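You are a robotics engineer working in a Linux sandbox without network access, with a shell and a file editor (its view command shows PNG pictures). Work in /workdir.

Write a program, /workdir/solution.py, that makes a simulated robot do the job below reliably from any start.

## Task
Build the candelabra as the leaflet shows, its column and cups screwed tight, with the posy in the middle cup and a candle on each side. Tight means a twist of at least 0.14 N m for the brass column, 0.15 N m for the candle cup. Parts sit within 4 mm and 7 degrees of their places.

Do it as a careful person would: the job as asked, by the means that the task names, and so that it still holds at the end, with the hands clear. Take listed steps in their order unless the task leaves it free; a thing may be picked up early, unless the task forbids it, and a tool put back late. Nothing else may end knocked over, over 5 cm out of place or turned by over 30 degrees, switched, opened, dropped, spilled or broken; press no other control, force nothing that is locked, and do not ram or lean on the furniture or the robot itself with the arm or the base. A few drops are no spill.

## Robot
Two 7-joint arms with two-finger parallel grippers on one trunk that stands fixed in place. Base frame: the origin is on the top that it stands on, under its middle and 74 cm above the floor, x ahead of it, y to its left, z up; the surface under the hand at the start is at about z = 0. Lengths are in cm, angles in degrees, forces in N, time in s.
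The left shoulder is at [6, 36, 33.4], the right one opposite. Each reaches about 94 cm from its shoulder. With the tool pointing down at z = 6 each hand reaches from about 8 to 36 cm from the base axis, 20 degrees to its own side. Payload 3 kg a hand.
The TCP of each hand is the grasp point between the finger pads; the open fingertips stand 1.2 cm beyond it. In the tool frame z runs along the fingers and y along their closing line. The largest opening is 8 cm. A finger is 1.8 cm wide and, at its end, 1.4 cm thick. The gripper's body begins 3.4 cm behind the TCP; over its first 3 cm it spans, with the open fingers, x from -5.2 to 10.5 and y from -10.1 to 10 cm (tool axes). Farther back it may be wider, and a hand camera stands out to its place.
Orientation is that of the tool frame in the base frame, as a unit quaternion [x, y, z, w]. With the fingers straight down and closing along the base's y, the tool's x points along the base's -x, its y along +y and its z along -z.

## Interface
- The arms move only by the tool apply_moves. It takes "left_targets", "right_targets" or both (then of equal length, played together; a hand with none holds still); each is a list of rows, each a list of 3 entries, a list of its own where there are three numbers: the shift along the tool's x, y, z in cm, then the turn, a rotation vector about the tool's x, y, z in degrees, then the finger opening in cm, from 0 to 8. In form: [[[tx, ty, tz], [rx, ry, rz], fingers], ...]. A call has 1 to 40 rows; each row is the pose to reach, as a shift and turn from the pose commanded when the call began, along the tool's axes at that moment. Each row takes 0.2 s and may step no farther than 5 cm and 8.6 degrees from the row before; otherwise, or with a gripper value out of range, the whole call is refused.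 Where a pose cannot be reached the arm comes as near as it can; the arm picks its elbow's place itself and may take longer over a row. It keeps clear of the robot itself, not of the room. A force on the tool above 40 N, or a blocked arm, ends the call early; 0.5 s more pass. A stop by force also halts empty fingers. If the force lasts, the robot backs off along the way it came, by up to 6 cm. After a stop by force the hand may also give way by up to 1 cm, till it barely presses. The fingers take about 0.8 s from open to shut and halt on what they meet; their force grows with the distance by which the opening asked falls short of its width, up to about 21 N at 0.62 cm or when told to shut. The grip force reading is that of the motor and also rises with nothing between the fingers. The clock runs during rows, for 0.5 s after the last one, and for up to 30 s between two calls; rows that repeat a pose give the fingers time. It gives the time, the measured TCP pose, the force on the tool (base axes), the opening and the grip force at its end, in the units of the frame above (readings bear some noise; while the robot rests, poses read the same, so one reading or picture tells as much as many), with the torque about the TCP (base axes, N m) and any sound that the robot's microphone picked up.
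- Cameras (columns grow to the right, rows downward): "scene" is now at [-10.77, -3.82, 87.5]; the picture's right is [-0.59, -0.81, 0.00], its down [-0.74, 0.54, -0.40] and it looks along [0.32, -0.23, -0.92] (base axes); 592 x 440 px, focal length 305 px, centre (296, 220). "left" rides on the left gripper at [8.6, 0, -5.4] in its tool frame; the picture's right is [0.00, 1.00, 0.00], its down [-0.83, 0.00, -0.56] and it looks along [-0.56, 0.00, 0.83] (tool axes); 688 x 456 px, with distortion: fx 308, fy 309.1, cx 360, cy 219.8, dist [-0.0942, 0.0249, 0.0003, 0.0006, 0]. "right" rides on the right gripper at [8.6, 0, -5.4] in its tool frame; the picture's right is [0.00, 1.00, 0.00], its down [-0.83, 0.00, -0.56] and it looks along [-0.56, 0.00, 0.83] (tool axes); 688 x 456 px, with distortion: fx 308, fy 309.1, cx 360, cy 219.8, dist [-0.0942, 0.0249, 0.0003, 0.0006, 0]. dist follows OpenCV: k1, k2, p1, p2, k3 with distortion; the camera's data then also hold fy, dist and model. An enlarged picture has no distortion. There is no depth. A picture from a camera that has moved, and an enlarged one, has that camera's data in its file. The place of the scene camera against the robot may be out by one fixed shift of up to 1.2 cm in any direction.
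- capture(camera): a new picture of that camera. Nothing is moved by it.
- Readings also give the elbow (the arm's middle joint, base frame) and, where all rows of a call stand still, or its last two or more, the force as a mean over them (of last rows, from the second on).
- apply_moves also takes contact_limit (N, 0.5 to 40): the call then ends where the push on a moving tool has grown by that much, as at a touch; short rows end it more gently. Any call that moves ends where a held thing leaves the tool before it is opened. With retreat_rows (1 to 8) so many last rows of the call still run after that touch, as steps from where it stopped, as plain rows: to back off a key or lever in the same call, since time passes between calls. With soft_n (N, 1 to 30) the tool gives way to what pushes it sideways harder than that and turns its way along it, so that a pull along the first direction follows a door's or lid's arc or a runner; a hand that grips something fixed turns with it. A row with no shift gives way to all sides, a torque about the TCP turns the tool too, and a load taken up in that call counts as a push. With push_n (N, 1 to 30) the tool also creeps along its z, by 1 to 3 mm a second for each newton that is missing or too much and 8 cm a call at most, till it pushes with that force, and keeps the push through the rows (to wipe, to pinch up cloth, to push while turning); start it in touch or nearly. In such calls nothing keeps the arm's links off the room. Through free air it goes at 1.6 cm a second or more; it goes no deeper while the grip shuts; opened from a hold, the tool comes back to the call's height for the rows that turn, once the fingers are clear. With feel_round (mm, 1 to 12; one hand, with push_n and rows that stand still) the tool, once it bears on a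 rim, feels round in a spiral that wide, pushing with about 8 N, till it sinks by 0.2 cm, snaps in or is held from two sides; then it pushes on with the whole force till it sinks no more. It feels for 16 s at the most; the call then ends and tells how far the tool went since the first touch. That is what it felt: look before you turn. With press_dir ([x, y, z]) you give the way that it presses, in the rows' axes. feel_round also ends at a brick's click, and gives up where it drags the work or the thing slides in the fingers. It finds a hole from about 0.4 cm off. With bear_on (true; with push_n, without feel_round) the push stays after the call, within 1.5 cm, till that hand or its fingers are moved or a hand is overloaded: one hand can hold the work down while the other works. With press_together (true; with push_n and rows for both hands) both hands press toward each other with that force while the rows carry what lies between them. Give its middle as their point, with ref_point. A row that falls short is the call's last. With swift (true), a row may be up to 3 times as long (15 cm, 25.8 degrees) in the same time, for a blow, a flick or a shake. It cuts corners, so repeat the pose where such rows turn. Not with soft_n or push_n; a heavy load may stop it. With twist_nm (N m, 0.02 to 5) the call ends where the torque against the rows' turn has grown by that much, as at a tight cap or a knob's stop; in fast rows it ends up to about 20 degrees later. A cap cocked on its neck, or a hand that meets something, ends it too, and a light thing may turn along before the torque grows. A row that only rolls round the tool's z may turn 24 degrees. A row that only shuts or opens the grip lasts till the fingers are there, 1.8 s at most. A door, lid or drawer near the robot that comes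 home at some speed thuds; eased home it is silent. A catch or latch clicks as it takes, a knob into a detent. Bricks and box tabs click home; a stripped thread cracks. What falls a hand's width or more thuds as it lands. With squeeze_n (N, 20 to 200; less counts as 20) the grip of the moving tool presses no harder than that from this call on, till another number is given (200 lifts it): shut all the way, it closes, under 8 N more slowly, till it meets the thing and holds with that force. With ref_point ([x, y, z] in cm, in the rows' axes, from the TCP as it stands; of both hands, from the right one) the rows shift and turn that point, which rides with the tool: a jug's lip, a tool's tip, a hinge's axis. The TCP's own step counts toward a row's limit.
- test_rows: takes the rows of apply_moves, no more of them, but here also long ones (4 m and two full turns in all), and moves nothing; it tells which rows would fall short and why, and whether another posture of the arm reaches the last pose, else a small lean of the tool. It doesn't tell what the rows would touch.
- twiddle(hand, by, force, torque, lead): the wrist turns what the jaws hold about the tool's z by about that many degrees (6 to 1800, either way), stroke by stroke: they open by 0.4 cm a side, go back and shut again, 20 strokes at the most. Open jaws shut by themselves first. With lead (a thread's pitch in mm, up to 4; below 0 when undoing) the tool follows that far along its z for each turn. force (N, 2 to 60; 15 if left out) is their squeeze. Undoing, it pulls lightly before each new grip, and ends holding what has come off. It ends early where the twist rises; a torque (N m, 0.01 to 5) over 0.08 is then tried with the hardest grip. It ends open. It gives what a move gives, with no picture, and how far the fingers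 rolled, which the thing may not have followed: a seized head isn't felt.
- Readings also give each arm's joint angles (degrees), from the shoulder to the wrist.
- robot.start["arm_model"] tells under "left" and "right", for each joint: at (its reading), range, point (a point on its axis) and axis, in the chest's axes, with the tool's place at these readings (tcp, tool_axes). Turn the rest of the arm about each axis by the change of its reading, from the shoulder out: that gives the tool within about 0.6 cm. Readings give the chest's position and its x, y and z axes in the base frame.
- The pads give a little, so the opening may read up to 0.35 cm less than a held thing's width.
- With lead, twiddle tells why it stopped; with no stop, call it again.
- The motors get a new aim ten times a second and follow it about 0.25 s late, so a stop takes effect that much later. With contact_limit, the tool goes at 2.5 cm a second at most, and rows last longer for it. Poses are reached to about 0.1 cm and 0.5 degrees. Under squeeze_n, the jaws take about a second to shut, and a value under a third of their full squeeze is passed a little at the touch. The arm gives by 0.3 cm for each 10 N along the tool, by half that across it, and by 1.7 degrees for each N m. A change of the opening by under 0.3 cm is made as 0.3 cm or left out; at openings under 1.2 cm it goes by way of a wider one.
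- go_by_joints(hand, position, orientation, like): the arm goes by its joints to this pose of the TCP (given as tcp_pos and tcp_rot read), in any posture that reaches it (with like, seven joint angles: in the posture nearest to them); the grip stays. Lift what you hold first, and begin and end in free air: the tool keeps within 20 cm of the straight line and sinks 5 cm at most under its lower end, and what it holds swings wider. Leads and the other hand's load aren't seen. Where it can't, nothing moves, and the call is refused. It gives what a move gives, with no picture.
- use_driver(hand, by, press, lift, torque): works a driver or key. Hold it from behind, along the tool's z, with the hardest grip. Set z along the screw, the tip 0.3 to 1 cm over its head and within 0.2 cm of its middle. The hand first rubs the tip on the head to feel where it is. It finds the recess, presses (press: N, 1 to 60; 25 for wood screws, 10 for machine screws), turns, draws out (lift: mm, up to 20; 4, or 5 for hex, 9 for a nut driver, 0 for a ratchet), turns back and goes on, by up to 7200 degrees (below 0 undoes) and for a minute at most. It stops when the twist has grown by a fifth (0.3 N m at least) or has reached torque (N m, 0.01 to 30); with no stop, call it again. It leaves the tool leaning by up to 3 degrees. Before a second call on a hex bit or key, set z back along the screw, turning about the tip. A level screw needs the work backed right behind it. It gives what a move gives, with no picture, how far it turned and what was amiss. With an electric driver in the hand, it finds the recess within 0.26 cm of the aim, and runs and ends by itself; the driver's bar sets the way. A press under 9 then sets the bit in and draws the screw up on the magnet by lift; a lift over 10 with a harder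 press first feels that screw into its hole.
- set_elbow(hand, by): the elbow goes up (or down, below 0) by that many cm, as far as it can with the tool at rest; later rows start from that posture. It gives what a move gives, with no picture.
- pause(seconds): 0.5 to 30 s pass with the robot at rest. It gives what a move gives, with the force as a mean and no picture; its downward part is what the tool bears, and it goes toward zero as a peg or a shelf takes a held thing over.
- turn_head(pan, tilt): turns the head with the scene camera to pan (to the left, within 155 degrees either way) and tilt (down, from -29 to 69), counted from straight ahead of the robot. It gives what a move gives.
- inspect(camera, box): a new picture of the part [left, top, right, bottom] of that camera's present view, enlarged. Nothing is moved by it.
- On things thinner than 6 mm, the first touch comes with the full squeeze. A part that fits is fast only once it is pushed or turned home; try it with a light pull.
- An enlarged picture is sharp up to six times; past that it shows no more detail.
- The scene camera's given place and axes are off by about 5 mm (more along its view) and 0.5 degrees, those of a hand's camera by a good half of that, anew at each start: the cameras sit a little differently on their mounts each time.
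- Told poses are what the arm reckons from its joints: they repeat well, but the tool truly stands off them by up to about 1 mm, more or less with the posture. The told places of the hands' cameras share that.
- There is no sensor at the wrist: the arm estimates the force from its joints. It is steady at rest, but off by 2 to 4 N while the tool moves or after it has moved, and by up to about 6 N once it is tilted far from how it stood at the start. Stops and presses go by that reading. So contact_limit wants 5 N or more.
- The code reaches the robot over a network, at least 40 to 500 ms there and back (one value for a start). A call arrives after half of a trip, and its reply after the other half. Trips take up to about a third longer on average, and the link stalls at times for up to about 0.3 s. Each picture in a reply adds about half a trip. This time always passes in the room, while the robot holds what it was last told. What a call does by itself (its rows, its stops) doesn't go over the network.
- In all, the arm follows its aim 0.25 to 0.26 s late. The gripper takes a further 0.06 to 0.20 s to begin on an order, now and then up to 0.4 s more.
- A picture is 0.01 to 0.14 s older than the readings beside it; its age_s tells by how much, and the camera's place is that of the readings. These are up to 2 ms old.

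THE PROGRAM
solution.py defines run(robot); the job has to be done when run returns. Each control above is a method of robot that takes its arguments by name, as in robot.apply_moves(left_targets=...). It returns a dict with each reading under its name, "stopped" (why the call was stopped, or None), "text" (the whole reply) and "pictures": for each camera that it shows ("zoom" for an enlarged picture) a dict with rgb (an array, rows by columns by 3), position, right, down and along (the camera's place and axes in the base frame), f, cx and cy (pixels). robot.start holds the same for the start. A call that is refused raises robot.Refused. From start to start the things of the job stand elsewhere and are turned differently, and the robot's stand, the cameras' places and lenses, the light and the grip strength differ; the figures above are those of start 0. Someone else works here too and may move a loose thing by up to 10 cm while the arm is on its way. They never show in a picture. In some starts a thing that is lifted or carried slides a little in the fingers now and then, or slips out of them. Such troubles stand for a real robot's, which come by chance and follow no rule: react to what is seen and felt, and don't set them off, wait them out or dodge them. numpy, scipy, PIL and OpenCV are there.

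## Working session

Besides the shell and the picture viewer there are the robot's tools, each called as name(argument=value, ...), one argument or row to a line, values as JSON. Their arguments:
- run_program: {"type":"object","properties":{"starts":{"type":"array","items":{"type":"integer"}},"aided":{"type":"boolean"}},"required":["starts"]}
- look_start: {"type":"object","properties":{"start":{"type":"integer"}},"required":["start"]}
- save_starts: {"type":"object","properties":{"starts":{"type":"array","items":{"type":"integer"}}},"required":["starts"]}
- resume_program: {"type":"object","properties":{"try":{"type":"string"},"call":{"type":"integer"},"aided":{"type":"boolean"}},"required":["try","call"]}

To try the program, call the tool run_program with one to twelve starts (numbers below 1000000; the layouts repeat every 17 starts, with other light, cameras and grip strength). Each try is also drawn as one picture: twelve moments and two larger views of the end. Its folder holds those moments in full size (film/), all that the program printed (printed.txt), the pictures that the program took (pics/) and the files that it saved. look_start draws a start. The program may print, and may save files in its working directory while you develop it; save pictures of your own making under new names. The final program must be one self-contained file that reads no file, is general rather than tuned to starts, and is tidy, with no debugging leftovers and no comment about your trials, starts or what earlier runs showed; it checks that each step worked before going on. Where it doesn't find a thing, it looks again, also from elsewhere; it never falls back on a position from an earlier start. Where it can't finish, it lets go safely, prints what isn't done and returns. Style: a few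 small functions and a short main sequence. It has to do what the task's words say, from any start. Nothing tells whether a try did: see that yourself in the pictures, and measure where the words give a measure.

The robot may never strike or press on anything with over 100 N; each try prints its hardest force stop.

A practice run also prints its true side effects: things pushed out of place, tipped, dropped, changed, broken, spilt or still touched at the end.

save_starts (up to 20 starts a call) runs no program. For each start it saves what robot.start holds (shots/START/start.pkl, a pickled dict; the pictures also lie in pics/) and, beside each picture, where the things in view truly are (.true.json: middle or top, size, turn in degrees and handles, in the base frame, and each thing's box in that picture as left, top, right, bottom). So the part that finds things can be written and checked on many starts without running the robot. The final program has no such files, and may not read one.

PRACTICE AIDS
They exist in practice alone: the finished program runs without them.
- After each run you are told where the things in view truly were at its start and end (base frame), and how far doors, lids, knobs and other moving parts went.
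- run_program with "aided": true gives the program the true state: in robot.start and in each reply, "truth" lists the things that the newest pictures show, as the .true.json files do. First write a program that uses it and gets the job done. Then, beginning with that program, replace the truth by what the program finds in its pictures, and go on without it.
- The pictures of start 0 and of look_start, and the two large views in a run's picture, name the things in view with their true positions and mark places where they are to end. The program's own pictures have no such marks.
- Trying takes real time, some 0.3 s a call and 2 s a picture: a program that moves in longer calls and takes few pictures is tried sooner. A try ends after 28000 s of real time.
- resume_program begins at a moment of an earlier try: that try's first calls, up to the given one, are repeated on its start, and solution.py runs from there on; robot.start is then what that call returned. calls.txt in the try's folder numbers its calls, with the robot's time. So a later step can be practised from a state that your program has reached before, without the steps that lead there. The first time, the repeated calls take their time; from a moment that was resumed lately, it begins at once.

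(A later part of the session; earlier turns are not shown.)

```bash
cd /workdir && ls && wc -l src/*.py && cat build py && cat src/a_geom.py src/b_shapes.py
```

```text
build
dev
pics
py
runs
shots
solution.py
src
start0
   89 src/a_geom.py
  113 src/b_shapes.py
   91 src/c_arm.py
  226 src/d_see.py
  126 src/e_move.py
  168 src/f_plan.py
   50 src/g_look.py
  142 src/h_find.py
   61 src/i_scene.py
  255 src/j_grips.py
 1321 total
#!/bin/bash
cd /workdir; cat src/*.py > dev/core.py
#!/bin/bash
cd /workdir; PYTHONPATH=$PYTHONPATH:/workdir/dev:/workdir exec python3 "$@"
"""Build the candelabra: column, branch, drip dishes, cups, posy and candles. Lengths in cm."""
import functools
import itertools
import math
from dataclasses import dataclass, replace

import cv2
import numpy as np
from scipy import ndimage
from scipy.optimize import least_squares
from scipy.spatial import cKDTree
from scipy.spatial.transform import Rotation

UP = np.array([0.0, 0.0, 1.0])
RANDOM = np.random.default_rng(0)


def trace(*words):  # DEV
    print(*words)  # DEV


class Failed(Exception):
    """A step did not work."""


# ---------------------------------------------------------------- geometry

def norm(v):
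    return np.linalg.norm(v, axis=-1)


def unit(v):
    return np.asarray(v, float) / np.maximum(norm(v), 1e-9)[..., None]


def shift(x=0.0, y=0.0, z=0.0):
    """Translation as a 4 x 4 matrix; arrays give an array of them."""
    T = np.tile(np.eye(4), np.shape(x + y + z) + (1, 1))
    T[..., 0, 3], T[..., 1, 3], T[..., 2, 3] = x, y, z
    return T


def turn(axis, degrees):
    """Rotation about x, y or z as a 4 x 4 matrix; an array of angles gives an array of them."""
    a = np.radians(degrees)
    i, j = {'x': (1, 2), 'y': (2, 0), 'z': (0, 1)}[axis]
    T = np.tile(np.eye(4), np.shape(a) + (1, 1))
    T[..., i, i] = T[..., j, j] = np.cos(a)
    T[..., j, i], T[..., i, j] = np.sin(a), -np.sin(a)
    return T


def nudge(x):
    """The pose for a shift x[:3] and a rotation vector x[3:6] in degrees."""
    T = shift(*x[:3])
    T[:3, :3] = Rotation.from_rotvec(x[3:6], degrees=True).as_matrix()
    return T


def between(A, B):
    """The six numbers that nudge pose A into pose B."""
    D = np.linalg.inv(A) @ B
    return np.r_[D[:3, 3], Rotation.from_matrix(D[:3, :3]).as_rotvec(degrees=True)]


def carry(T, points):
    return points @ np.swapaxes(T[..., :3, :3], -1, -2) + T[..., None, :3, 3]


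def angle(a, b):
    return math.degrees(math.acos(np.clip(unit(a) @ unit(b), -1, 1)))


def bearing(v):
    return math.degrees(math.atan2(v[1], v[0]))


def pointing(origin, z):
    """A pose at origin whose z axis is z, reached by the shortest turn."""
    axis = np.cross(UP, z) if angle(UP, z) < 179 else [1, 0, 0]
    return nudge(np.r_[origin, unit(axis) * angle(UP, z)])


def tool_down(heading, lean=0.0):
    """Fingers down, camera toward the heading; a positive lean raises the camera side."""
    return turn('z', heading) @ turn('x', 180) @ turn('y', lean)


inv = np.linalg.inv


# ---------------------------------------------------------------- the parts' shapes (z up from the underside)

def circle(radius, z, n=40):
    a = np.arange(n) * 2 * np.pi / n
    return np.column_stack([radius * np.cos(a), radius * np.sin(a), np.full(n, z)])


def lathe(profile, x=0.0):
    """Convex pieces of a turned body, from (radius, z) pairs."""
    return [np.vstack([circle(*a), circle(*b)]) + (x, 0, 0) for a, b in zip(profile, profile[1:]) if a[1] != b[1]]


def tube(path, radius):
    """Convex pieces of a bent rod, from (x, z) pairs."""
    ends = np.insert(np.array(path, float), 1, 0, axis=1)
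    return [carry(pointing(a, b - a), lathe([(radius, -0.08), (radius, norm(b - a) + 0.08)])[0])
            for a, b in zip(ends, ends[1:])]


def block(length, width, height):
    """The one convex piece of a block."""
    corners = np.array([(-1, -1), (1, -1), (1, 1), (-1, 1)]) * [length / 2, width / 2]
    loop = np.vstack([np.linspace(a, b, 48, endpoint=False) for a, b in zip(corners, np.roll(corners, -1, 0))])
    return [np.vstack([np.insert(loop, 2, z, axis=1) for z in (0, height)])]


def thinned(points, cell):
    return points[np.unique(np.round(points / cell), axis=0, return_index=True)[1]]


def filled(pieces):
    """Points that fill convex pieces, those on the surface first."""
    loops = [a + (b - a) * t for piece in pieces for a, b in [np.split(piece, 2)]
             for t in np.linspace(0, 1, 2 + int(norm(b[0] - a[0]) / 0.4))]
    inner = [loop.mean(0) + (loop - loop.mean(0)) * t for loop in loops
             for t in np.arange(0, 1, 0.4 / norm(loop - loop.mean(0)).max())]
    return thinned(np.vstack(loops + inner), 0.35)


@dataclass(eq=False)
class Shape:
    name: str
    colour: str
    pieces: list  # convex point sets
    rings: list  # sharp circular edges: (x, radius, z, the way that their face looks along z)
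    rests: list  # how it may be found: (tilt, height of what it rests on)
    lying: float = None  # its tilt when it is laid down
    round: bool = True
    blooms: list = ()  # pieces that only take up room

    def __post_init__(self):
        self.body, self.cloud = filled(self.pieces), filled([*self.pieces, *self.blooms])
        self.height = self.cloud[:, 2].max()

    def rested(self, tilt, level=0.0):
        """Its pose at rest, with its middle over the origin."""
        pose = turn('x', tilt) @ shift(z=-self.height / 2)
        return shift(z=level - carry(pose, self.cloud)[:, 2].min()) @ pose


@dataclass(eq=False)
class Thing:
    shape: Shape
    pose: np.ndarray

    @property
    def cloud(self):
        return carry(self.pose, self.shape.cloud)

    @property
    def middle(self):
        return (self.pose @ shift(z=self.shape.height / 2))[:3, 3]

    @property
    def tilt(self):
        return angle(self.pose[:3, 2], UP)

    @property
    def pieces(self):
        return [carry(self.pose, piece) for piece in [*self.shape.pieces, *self.shape.blooms]]


ARM_X, SEAT_Z, PEG, BOSS_Z, CUP_FLOOR = 8.8, 6.1, 2.1, 2.6, 1.3
BEND = [(0.8, 4.1), (3.1, 4.45), (6.25, 2.9), (8.1, 3.1), (8.7, 3.7), (ARM_X, 4.9)]
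SEAT = [(0.6, 4.9), (1.2, 5.85), (1.2, SEAT_Z), (0.3, SEAT_Z), (0.3, 6.9), (0.22, 7.0)]
HUB = [(0.6, 0), (0.8, 0.2), (0.8, PEG), (1.25, PEG), (1.25, 2.6), (0.9, 2.9), (0.9, 5.5)] + SEAT[1:]
STUDS = (0.0, -ARM_X, ARM_X)

FOOT = Shape('foot', 'brass', lathe([(5.6, 0), (5.6, 0.62), (5.5, 0.8), (1.5, 2.0), (1.5, BOSS_Z), (0.4, BOSS_Z),
                                     (0.4, 3.3), (0.3, 3.4)]),
             [(0, 5.53, 0.77, 1), (0, 1.5, BOSS_Z, 1), (0, 0.3, 3.4, 1)], [(0, 0)])
COLUMN = Shape('column', 'brass', lathe([(1.5, 0), (1.5, 0.5), (1.05, 1.0), (0.95, 1.4), (1.2, 2.8), (0.95, 4.2),
                                         (1.3, 4.8), (1.3, 7.0)]),
               [(0, 1.3, 7.0, 1), (0, 0.95, 7.0, 1), (0, 1.5, 0, -1)], [(92, 0), (0, 0), (180, 0), (92, 0.8)], 92)
BRANCH = Shape('branch', 'brass', lathe(HUB) + lathe(SEAT, -ARM_X) + lathe(SEAT, ARM_X) + tube(BEND, 0.42)
               + tube([(-x, z) for x, z in BEND], 0.42),
               [(x, r, z, 1) for x in STUDS for r, z in ((1.2, SEAT_Z), (0.22, 7.0))],
               [(0, 0), (0, 0.9), (92, 0)], 92, round=False)
DISH = Shape('dish', 'brass', lathe([(1.2, 0), (2.6, 0.45), (2.6, 1.1)]),
             [(0, 2.6, 1.1, 1), (0, 2.44, 1.1, 1), (0, 0.36, 0.25, 1), (0, 1.2, 0, -1), (0, 0.36, 0, -1)],
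             [(0, 1.6), (0, 0), (0, 0.8), (0, 3), (180, 0), (180, 0.8)], 80)
CUP = Shape('cup', 'brass', lathe([(1.1, 0), (1.1, 0.5), (1.45, 1.1), (1.45, 3.4)]),
            [(0, 1.45, 3.4, 1), (0, 1.2, 3.4, 1), (0, 1.1, 0, -1)], [(0, 0), (0, 0.8), (90, 0), (90, 0.8), (180, 0)], 90)
CANDLE = Shape('candle', 'wax', lathe([(0.9, 0), (1.05, 0.2), (1.05, 10.6), (0.3, 12.0)]), [],
               [(0, 0.8), (0, 0), (90, 0), (90, 0.8)], 90)
POSY = Shape('posy', 'flower', lathe([(0.85, 0), (1.05, 0.25), (1.05, 5.0)]), [], [(78, 0), (0, 0), (0, 0.8)], 78,
             blooms=lathe([(1.0, 5.0), (1.4, 6.0), (2.3, 6.3), (2.45, 7.6), (1.0, 9.4)]))
SEAT_TOP = Shape('seat', 'brass', lathe(SEAT), [(0, 1.2, SEAT_Z, 1), (0, 0.22, 7.0, 1)], [])
STANDS = [Shape(name, 'wood', block(*size), [], [(0, 0)], round=False) for name, size in (
    ('board', (12.4, 19.6, 0.8)), ('candle block', (6, 19, 3)), ('branch holder', (12, 5.6, 3)))]
KIT = [FOOT, BRANCH, DISH, DISH, DISH, COLUMN, CUP, CUP, CUP, CANDLE, CANDLE, POSY]
```

```bash
cd /workdir && cat src/c_arm.py src/d_see.py src/e_move.py
```

```text
# ---------------------------------------------------------------- the arms' model

def hand_balls(gap):
    """Balls (x, y, z, radius) in the tool frame that fill the gripper."""
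    fingers = [(x, s * (gap / 2 + y), z, r) for s in (-1, 1) for x, y, z, r in (
        (-0.3, 0.7, 0.4, 0.7), (0.3, 0.7, 0.4, 0.7), (-0.3, 0.7, -0.4, 0.7), (0.3, 0.7, -0.4, 0.7),
        (0, 1.5, -1.6, 1.0), (0, 1.8, -2.9, 1.2))]
    fingers += [(x, s * (gap / 2 + y), 0.9, 0.15) for s in (-1, 1) for x in (-0.75, 0.75) for y in (0.15, 1.1)]
    palm = [(0, y, -5.7, 2.3) for y in np.linspace(-8.2, 8.2, 9)]
    back = [(0, y, -8.3, 2.7) for y in np.linspace(-7.6, 7.6, 5)]
    fittings = [(8.9, y, -6.6, 2.2) for y in (-0.7, 0.7)] + [(5.5, 0, -8.2, 1.5)]
    fittings += [(-4.1, y, z, 1.6) for y in (-1, 1) for z in (-5.4, -7.7)]
    wrist = [(0, 0, z, 5.0) for z in (-14.5, -19.5, -24.5)]
    return np.array(fingers + palm + back + fittings + wrist, float)


class Chain:
    """Forward and closed-form inverse kinematics of one arm, with the sizes that the robot tells."""

    RADII = np.array([6.5, 6.5, 6.0, 6.0, 5.8, 5.2, 4.2, 4.2, 5.0, 5.2])

    def __init__(self, start, name):
        model = start['arm_model'][name]
        p = np.array(model['point'])
        self.shoulder = p[1] @ np.array(start['chest axes']) + start['chest position']
        self.sign = np.array([np.sign(model['axis'][0][2]), 1] * 4)[:7]
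        self.low, self.high = np.sort(np.array(model['range']) * self.sign[:, None], axis=1).T
        crank = norm(p[3] - p[2])
        self.upper = np.array([crank, 0, norm(p[2] - p[1])])
        self.fore = np.array([-crank, 0, math.sqrt(norm(p[4] - p[3]) ** 2 - crank ** 2)])
        x, y, z = (model['tcp'] - p[5]) @ np.array(model['tool_axes']).T
        self.tip = shift(-math.hypot(x, y), 0, z)

    def frames(self, q):
        """Poses of the upper arm, the forearm (at the wrist) and the tool."""
        q = np.moveaxis(q, -1, 0)
        upper = shift(*self.shoulder) @ turn('z', q[0]) @ turn('y', q[1]) @ turn('z', q[2])
        fore = upper @ shift(*self.upper) @ turn('y', q[3]) @ shift(*self.fore) @ turn('z', q[4])
        return upper, fore, fore @ turn('y', q[5]) @ self.tip @ turn('z', q[6])

    def balls(self, q):
        """Middles of the balls (RADII) that fill the links from the upper arm to the wrist."""
        upper, fore, _ = self.frames(q)
        a = np.array([(0, 0, 14), (0, 0, 24), self.upper + (0, 5, 0), self.upper - (0, 5, 0)])
        b = np.array([(0, 0, -32), (0, 0, -24), (0, 5, -16), (0, 8, -8), (0, 7.5, 0), (0, 0, 0)])
        return np.concatenate([carry(upper, a), carry(fore, b)], axis=-2)

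    def solve(self, poses, step=5.0):
        """All postures for the poses, over a sweep of the last joint: (index of the pose, joints)."""
        sweep = np.arange(self.low[6] + 4, self.high[6] - 3, step)
        index, q7 = np.repeat(np.arange(len(poses)), len(sweep)), np.tile(sweep, len(poses))
        wrist = poses[index] @ turn('z', -q7) @ inv(self.tip)
        reach, y6 = wrist[:, :3, 3] - self.shoulder, wrist[:, :3, 1]
        a, b, u = norm(self.upper), norm(self.fore), unit(reach)
        bend = (norm(reach) ** 2 - a * a - b * b) / (2 * a * b)
        q4 = np.degrees(np.arccos(bend.clip(-1, 1))) + bearing(self.upper[[2, 0]]) - bearing(self.fore[[2, 0]])
        v = self.upper + turn('y', q4)[:, :3, :3] @ self.fore
        droop = np.degrees(np.arctan2(v[:, 0], v[:, 2]))
        along = (u * y6).sum(1)
        side = y6 - along[:, None] * u
        c = -along / np.tan(np.radians(q4 - droop)) / np.maximum(norm(side), 1e-9)
        k = np.flatnonzero((abs(bend) < 1) & (abs(c) < 1))
        k, way = np.tile(k, 2), np.repeat([1, -1], len(k))
        e = c[k, None] * unit(side[k]) + (way * np.sqrt(1 - c[k] ** 2))[:, None] * np.cross(u[k], unit(side[k]))
        R = np.stack([e, np.cross(u[k], e), u[k]], -1) @ turn('y', -droop[k])[:, :3, :3]
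        W = np.swapaxes(R @ turn('y', q4[k])[:, :3, :3], 1, 2) @ wrist[k, :3, :3]
        q = np.degrees([np.arctan2(R[:, 1, 2], R[:, 0, 2]), np.arccos(R[:, 2, 2].clip(-1, 1)),
                        np.arctan2(R[:, 2, 1], -R[:, 2, 0]), np.radians(q4[k]), np.arctan2(-W[:, 0, 1], W[:, 1, 1]),
                        np.arctan2(-W[:, 2, 0], W[:, 2, 2]), np.radians(q7[k])]).T
        flipped = q * [1, -1, 1, 1, 1, 1, 1] - np.sign(q) * [180, 0, 180, 0, 0, 0, 0]
        q, index = np.vstack([q, flipped]), np.tile(index[k], 2)
        good = self.slack(q).min(1) > 1.5
        return index[good], q[good]

    def slack(self, q):
        return np.minimum(q - self.low, self.high - q)

    def follow(self, q, poses):
        """The joints that reach the poses from postures q by the least motion, and how far they miss."""
        for _ in range(7):
            tools = self.frames(q[:, None] + np.vstack([np.zeros(7), 0.1 * np.eye(7)]))[2]
            rows = (tools[..., :3, :] * [20, 20, 20, 1]).reshape(len(q), 8, 12)
            miss = (poses[:, :3] * [20, 20, 20, 1]).reshape(-1, 12) - rows[:, 0]
            J = (rows[:, 1:] - rows[:, :1]) / 0.1
            damping = 1e-4 + 0.3 * np.exp(-self.slack(q) / 1.5)
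            normal = J @ np.swapaxes(J, 1, 2) + damping[..., None] * np.eye(7)
            q = q + np.linalg.solve(normal, J @ miss[..., None])[..., 0].clip(-15, 15)
            q = q.clip(self.low + 0.5, self.high - 0.5)
        return q, norm(miss)


# ---------------------------------------------------------------- pictures

def ramp(v, low, high):
    return np.clip((v - low) / (high - low), 0, 1)


class Picture:
    """A picture with its camera's pose and lens; covered marks what the robot itself hides."""

    def __init__(self, data, pose, cast=(0.0, 0.0)):
        self.pose, self.rgb = pose, np.asarray(data['rgb'], np.float32)
        self.focal = np.array([data['f'], data.get('fy', data['f'])])
        self.middle = np.array([data['cx'], data['cy']])
        self.dist = np.array(data.get('dist', np.zeros(5)), float)
        self.size = np.array(self.rgb.shape[1::-1])
        self.covered = np.zeros(self.rgb.shape[:2], np.uint8)
        log = np.log(cv2.GaussianBlur(self.rgb, (0, 0), 0.6) + 6)
        self.red, self.yellow = log[..., 0] - log[..., 1] - cast[0], log[..., 1] - log[..., 2] - cast[1]

    @functools.lru_cache(maxsize=80)
    def likeness(self, colour):
        """From 0 to 1: how much each pixel has the colour."""
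        a, b = self.red, self.yellow
        if colour == 'brass':
            return ramp(b - 1.5 * a, 0.08, 0.25) * ramp(a, -0.06, 0.02)
        if colour == 'tape':
            return ramp(-a, 0.08, 0.16) * ramp(b, 0.1, 0.3)
        if colour == 'wax':
            return ramp(a - 0.5 * b, 0.2, 0.32) * ramp(b - 0.4 * a, -0.05, 0.08)
        if colour == 'wood':
            bare = ramp(a + b, 0.3, 0.45) * ramp(-abs(b - 1.5 * a + 0.02), -0.15, -0.09)
            return np.minimum(bare + 0.7 * self.likeness('brass') + 0.7 * self.likeness('wax'), 1)
        if colour == 'flower':
            others = self.likeness('table') + self.likeness('wood') + self.likeness('brass') + self.likeness('wax')
            return cv2.morphologyEx(1 - np.minimum(others, 1), cv2.MORPH_OPEN, np.ones((3, 3)))
        return ramp(-a - b, 0.1, 0.18) * ramp(-a, -0.08, 0)

    def depth(self, points):
        return (points - self.pose[:3, 3]) @ self.pose[:3, 2]

    def project(self, points):
        p = (points - self.pose[:3, 3]) @ self.pose[:3, :3]
        xy = p[..., :2] / np.maximum(p[..., 2:], 0.5)
        r = np.minimum((xy * xy).sum(-1, keepdims=True), 3.0)
        k1, k2, p1, p2 = self.dist[:4]
        xy = xy * (1 + k1 * r + k2 * r * r + 2 * (xy @ [p2, p1])[..., None].clip(-0.01, 0.01)) + r * [p2, p1]
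        return xy * self.focal + self.middle

    def ray(self, pixels):
        K = np.array([[self.focal[0], 0, self.middle[0]], [0, self.focal[1], self.middle[1]], [0, 0, 1]])
        xy = cv2.undistortPoints(np.array(pixels, float).reshape(-1, 1, 2), K, self.dist)[:, 0]
        return np.column_stack([xy, np.ones(len(xy))]) @ self.pose[:3, :3].T

    def on_level(self, pixels, z):
        rays = self.ray(pixels)
        return self.pose[:3, 3] + rays * ((z - self.pose[2, 3]) / np.minimum(rays[:, 2], -0.02))[:, None]

    def shows(self, pixels, border=2):
        inside = ((pixels >= border) & (pixels < self.size - border - 1)).all(-1)
        return inside & (lookup(self.covered, pixels) == 0)

    def paint(self, pieces, mask=None):
        mask = np.zeros_like(self.covered) if mask is None else mask
        for piece in pieces:
            hull = cv2.convexHull(np.round(self.project(piece).clip(-2e4, 2e4) * 16).astype(np.int32))
            cv2.fillConvexPoly(mask, hull, 1, shift=4)
        return mask


def lookup(image, pixels):
    u = np.round(pixels).astype(int)
    return image[u[..., 1].clip(0, image.shape[0] - 1), u[..., 0].clip(0, image.shape[1] - 1)]


def sample(image, pixels):
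    u = pixels.astype(np.float32)
    return cv2.remap(image, u[..., 0], u[..., 1], cv2.INTER_LINEAR, borderMode=cv2.BORDER_REPLICATE)


def edges_of(shape, pose, picture):
    """Points of the shape's outline and of its facing rings, with their normals in the picture."""
    pieces = [carry(pose, piece) for piece in shape.pieces]
    mask, step = picture.paint(pieces), 0.15 * picture.focal[0] / picture.depth(pose[:3, 3]) + 1
    points, normals = [], []

    def walk(loop):
        d = np.diff(picture.project(loop), axis=0)
        length = np.r_[0, np.cumsum(norm(d) + 1e-6)]
        s = np.arange(step / 2, length[-1], step)
        k = np.searchsorted(length, s) - 1
        t = ((s - length[k]) / (length[k + 1] - length[k]))[:, None]
        return loop[k] * (1 - t) + loop[k + 1] * t, unit(d[k, ::-1] * [1, -1])

    for piece in pieces:
        hull = cv2.convexHull(picture.project(piece).astype(np.float32), returnPoints=False)[:, 0]
        p, n = walk(piece[np.append(hull, hull[0])])
        outside = lookup(mask, picture.project(p) + 2.5 * n) == 0
        points.append(p[outside])
        normals.append(n[outside])
    eye = carry(inv(pose), picture.pose[None, :3, 3])[0]
    for x, radius, z, facing in shape.rings:
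        if unit(eye - (x, 0, z))[2] * facing > 0.2:
            loop = carry(pose, circle(radius, z) + (x, 0, 0))
            p, n = walk(np.vstack([loop, loop[:1]]))
            points.append(p)
            normals.append(n)
    points, normals = np.vstack(points), np.vstack(normals)
    u, blooms = picture.project(points), picture.paint([carry(pose, piece * [1.2, 1.2, 1]) for piece in shape.blooms])
    seen = picture.shows(u, 4) & (lookup(blooms, u) == 0)
    return points[seen], normals[seen]


def edge_strength(picture, pixels, normals, offsets):
    """How sharply the colour changes across each edge point, at the offsets (pixels) along its normal."""
    lines = pixels[:, None] + offsets[..., None] * normals[:, None]
    along = normals[:, None, ::-1] * [1, -1]
    across = 0.8 * normals[:, None]
    change = sum(sample(picture.rgb, lines + t * along + across) - sample(picture.rgb, lines + t * along - across)
                 for t in (-1.5, 0, 1.5)) / 3
    return norm(change) / (sample(picture.rgb, lines).mean(-1) + 40)


def align(views, spread, reach):
    """The change of some parameters that lays model edges on picture edges, and the share of them that fit.

    views: (picture, pixels, normals, pixels per cm, d(offset along the normal) / d(parameter)).
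    spread: how far each parameter may be out. reach: how far (cm) the edges are searched.
    """
    t = np.linspace(-reach, reach, 81)
    strength = np.vstack([edge_strength(picture, u, n, scale[:, None] * t) for picture, u, n, scale, _ in views])
    J = np.vstack([slope / scale[:, None] for _, _, _, scale, slope in views]) * spread
    pixel = 1 / np.concatenate([view[3] for view in views])
    rows, worth = np.arange(len(J)), strength / (strength + 0.15)
    worth = worth - worth.mean(1, keepdims=True)
    x, random = np.zeros(len(spread)), np.random.default_rng(0)
    for width in (1.0, 0.5, 0.25, 0.12):
        smooth = ndimage.gaussian_filter1d(worth, 2.5 * width, axis=1)
        tries = np.vstack([x, x + width * random.uniform(-2, 2, (500, len(x)))])
        score = smooth[rows, np.round((tries @ J.T / reach + 1) * 40).astype(int).clip(0, 80)].mean(1)
        x = tries[np.argmax(score - 0.002 * (tries ** 2).sum(1))]
    for width in (3.0, 2.0, 1.5):
        gate = width * np.maximum(pixel, 0.015)
        k = np.argmax(strength * np.exp(-0.5 * ((t - (J @ x)[:, None]) / gate[:, None]) ** 2), axis=1).clip(3, 77)
        for _ in range(2):
            k = k + np.argmax(strength[rows[:, None], k[:, None] + [-1, 0, 1]], axis=1) - 1
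        a, b, c = strength[rows[:, None], k[:, None] + [-1, 0, 1]].T
        found = t[k] + (t[1] - t[0]) * (0.5 * (a - c) / np.minimum(a - 2 * b + c, -1e-6)).clip(-1, 1)
        for _ in range(3):
            weight = ramp(b, 0.04, 0.25) / (1 + (2 * (found - J @ x) / gate) ** 2) ** 2 / (2 * gate) ** 2
            x = np.linalg.solve((J.T * weight) @ J + np.eye(len(x)), (J.T * weight) @ found)
    return x * spread, np.mean((abs(found - J @ x) < gate) & (b > 0.08))


def linearise(picture, points, normals, moved, count):
    """One entry of align's views; moved(x) gives the points after the parameters changed by x."""
    u = picture.project(points)
    slope = [((picture.project(moved(0.01 * e)) - u) * normals).sum(1) / 0.01 for e in np.eye(count)]
    return picture, u, normals, picture.focal[0] / picture.depth(points), np.column_stack(slope)


def refine(shape, pose, pictures, spread, axes=np.eye(4), reach=0.5):
    """Fit the shape's pose to the pictures' edges. spread: likely error along and about the given axes."""
    quality = 0.0
    for share in (1.0, 0.4):
        pivot = axes.copy()
        pivot[:3, 3] = (pose @ shift(z=shape.body[:, 2].max() / 2))[:3, 3]
        views = []
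        for picture in pictures:
            points, normals = edges_of(shape, pose, picture)
            if len(points) > 15:
                views.append(linearise(picture, points, normals,
                                       lambda x: carry(pivot @ nudge(x) @ inv(pivot), points), 6))
        if not views:
            return pose, 0.0
        x, quality = align(views, share * np.array(spread, float), share * reach)
        pose = pivot @ nudge(x) @ inv(pivot) @ pose
    return pose, quality


MOUNT = shift(8.6, 0, -5.4) @ turn('y', -34.2) @ turn('z', 90)


def finger_pieces(gap):
    """Convex pieces, in the tool frame, that cover the fingers."""
    def slab(z, x, inner, outer, s):
        return [(a, s * (gap / 2 + y), z) for a in (-x, x) for y in (inner, outer)]
    return [np.array(slab(*a, s) + slab(*b, s)) for s in (-1, 1) for a, b in (
        ((1.3, 0.98, -0.1, 1.5), (-0.7, 0.98, -0.1, 1.6)), ((-0.5, 1.0, 0.7, 1.7), (-3.6, 1.2, 0.5, 2.8)))]


def pad_edges(gap):
    """Lines in the tool frame where the dark finger pads end: (point, direction along the line)."""
    t = np.linspace(0, 1, 14)[:, None]
    lines = [((0.88, 0.93, -0.5), (0.88, 0.93, 0.8)), ((-0.7, 0.81, -0.59), (0.7, 0.81, -0.59)),
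             ((0.88, 0.15, 0.95), (0.88, 0.8, 0.95)), ((-0.88, 0.15, -0.59), (-0.88, 0.7, -0.59))]
    ends = np.array([(np.array(line) + (0, gap / 2, 0)) * (1, s, 1) for line in lines for s in (-1, 1)])
    return np.vstack([a + t * (b - a) for a, b in ends]), np.repeat(ends[:, 1] - ends[:, 0], len(t), axis=0)


def true_mount(pictures, gap):
    """Where a hand camera really sits in the tool frame, from its pictures of the finger pads."""
    points, directions = pad_edges(gap)
    dark = np.array([(x, s * (gap / 2 + y), z) for s in (-1, 1) for y in (0.15, 0.7)
                     for x, z in ((0.88, 0.7), (0.88, 0.1), (0.6, -0.59), (-0.5, -0.59))])
    light = np.array([(x, s * (gap / 2 + y), z) for s in (-1, 1) for x, y, z in (
        (0.88, 1.15, 0.7), (0.88, 1.15, 0.1), (0.88, 1.15, -0.5), (0.5, 1.0, -0.8), (-0.5, 1.0, -0.8))])
    steps = np.array(list(itertools.product(*[np.arange(-r, r, 0.06) for r in (0.9, 0.9, 1.4)])))
    first = pictures[0]
    first.pose = MOUNT
    grey, moves = np.log(first.rgb.mean(2) + 10), steps[:, None] @ MOUNT[:3, :3].T
    score = sum(sign * lookup(grey, first.project(p - moves)).mean(1) for sign, p in ((1, light), (-1, dark)))
    mount, quality = MOUNT @ shift(*steps[np.argmax(score - 0.01 * norm(steps))]), 0.0
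    for reach in (0.3, 0.1):
        views = []
        for picture in pictures:
            picture.pose = mount
            u = picture.project(points)
            seen = picture.shows(u)
            normals = unit((picture.project(points + 0.01 * directions) - u)[:, ::-1] * [1, -1])
            views.append(linearise(picture, points[seen], normals[seen],
                                   lambda x: carry(mount @ inv(nudge(x)) @ inv(mount), points[seen]), 6))
        x, quality = align(views, np.array([reach / 3] * 3 + [0.25] * 3), reach)
        mount = mount @ nudge(x)
    return mount, quality


# ---------------------------------------------------------------- the robot

class Rig:
    """The robot with its latest readings."""

    def __init__(self, robot):
        self.robot, self.now = robot, dict(robot.start)
        self.arms = [Arm(self, 'left'), Arm(self, 'right')]

    def call(self, control, **arguments):
        try:
            reply = getattr(self.robot, control)(**arguments)
        except self.robot.Refused as refusal:
            raise Failed(f'{control} was refused: {refusal}')
        self.now.update(reply)
        return reply


class Arm:
    """One arm: its readings, its camera and its simple moves. Poses are 4 x 4, in the base frame."""

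    def __init__(self, rig, name):
        self.rig, self.name, self.chain = rig, name, Chain(rig.robot.start, name)
        self.side = np.sign(self.chain.shoulder[1])
        self.aim, self.opening = self.measured, 8.0
        self.load = None  # the Thing in the fingers, posed in the tool frame
        self.lens, self.mount, self.cast = rig.robot.start['pictures'][name], MOUNT, (0.0, 0.0)

    @property
    def other(self):
        return next(arm for arm in self.rig.arms if arm is not self)

    def reading(self, what):
        return np.array(self.rig.now[f'{self.name}_{what}'], float)

    @property
    def measured(self):
        turned = Rotation.from_quat(self.reading('tcp_rot')).as_rotvec(degrees=True)
        return nudge(np.r_[self.reading('tcp_pos'), turned])

    @property
    def pose(self):
        """The aim where the tool has reached it, as that is free of the readings' noise."""
        lag = between(self.aim, self.measured)
        return self.aim if norm(lag[:3]) < 0.15 and norm(lag[3:]) < 0.5 else self.measured

    @property
    def joints(self):
        return self.reading('joint angles') * self.chain.sign

    @property
    def gap(self):
        return float(self.reading('finger_gap'))

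    def rows(self, steps):
        return {f'{self.name}_targets': [[list(map(float, x[:3])), list(map(float, x[3:])), self.opening] for x in steps]}

    def play(self, steps, **options):
        """Play rows given as six-number nudges from the present aim; gives the reason of a stop, or None."""
        stop = self.rig.call('apply_moves', **self.rows(steps), **options)['stopped']
        lag = between(self.measured, self.aim @ nudge(steps[-1]))
        astray = stop or 'push_n' in options or norm(lag[:3]) > 1.0 or norm(lag[3:]) > 4
        self.aim = self.measured if astray else self.aim @ nudge(steps[-1])
        return stop

    def steps_to(self, pose, pace=3.0):
        x = between(self.aim, pose)
        count = min(40, 1 + int(max(norm(x[:3]) / pace, norm(x[3:]) / 8.0)))
        return [x * (i + 1) / count for i in range(count)]

    def line(self, pose, pace=3.0, **options):
        """Go straight to the pose, at pace cm a row."""
        return self.play(self.steps_to(pose, pace), **options)

    def through(self, poses, **options):
        """Go through a dense row of poses."""
        steps = np.array([between(self.aim, pose) for pose in poses])
        moves = np.diff(steps, axis=0, prepend=0)
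        stride = max(1, int(1 / max(norm(moves[:, :3]).max() / 3, norm(moves[:, 3:]).max() / 7, 0.05)))
        return self.play(steps[::-stride][::-1], **options)

    def grip(self, opening, **options):
        self.opening = float(opening)
        return self.play([np.zeros(6)], **options)

    def swing(self, q):
        """Go by the joints to the posture q."""
        pose = self.chain.frames(q)[2]
        stop = self.rig.call('go_by_joints', hand=self.name, position=pose[:3, 3].tolist(),
                             orientation=Rotation.from_matrix(pose[:3, :3]).as_quat().tolist(),
                             like=(q * self.chain.sign).tolist())['stopped']
        self.aim = self.measured if stop else pose
        return stop

    def picture(self, points=None):
        """A picture of the hand camera, enlarged round the points if there are any."""
        if points is None:
            data = self.rig.call('capture', camera=self.name)['pictures'][self.name]
        else:
            box = frame_for(Picture(self.lens, self.pose @ self.mount), points)
            data = self.rig.call('inspect', camera=self.name, box=box)['pictures']['zoom']
        picture = Picture(data, self.pose @ self.mount, self.cast)
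        picture.paint([carry(self.pose, piece) for piece in finger_pieces(self.gap)], picture.covered)
        return picture

    def calibrate(self):
        """Find the camera's true mount and its colour cast from the open, grey fingers."""
        pads = [carry(self.pose, piece) for piece in finger_pieces(self.gap)[::2]]
        pictures = [self.picture()] + [self.picture(np.vstack([pad + 0.5, pad - 0.5])) for pad in pads]
        for picture in pictures:
            picture.covered[:] = 0
        self.mount, quality = true_mount(pictures, self.gap)
        trace(self.name, 'mount', between(MOUNT, self.mount).round(2), round(quality, 2))
        grey = np.vstack([np.linspace((0.9, s * 5.25, -0.8), (0.9, s * 5.9, -3), 20) for s in (-1, 1)])
        self.cast = [np.median(lookup(tint, pictures[0].project(grey))) for tint in (pictures[0].red, pictures[0].yellow)]


def frame_for(view, points):
    """The box, of the picture's own proportions, that holds the points with a margin."""
    u = view.project(np.asarray(points, float)).clip(0, view.size)
    share = np.clip((1.12 * np.ptp(u, axis=0) / view.size).max(), 1 / 6, 1)
    size = np.round(share * view.size)
    corner = np.round((u.min(0) + u.max(0) - size) / 2).clip(0, view.size - size)
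    return [int(v) for v in np.r_[corner, corner + size]]
```

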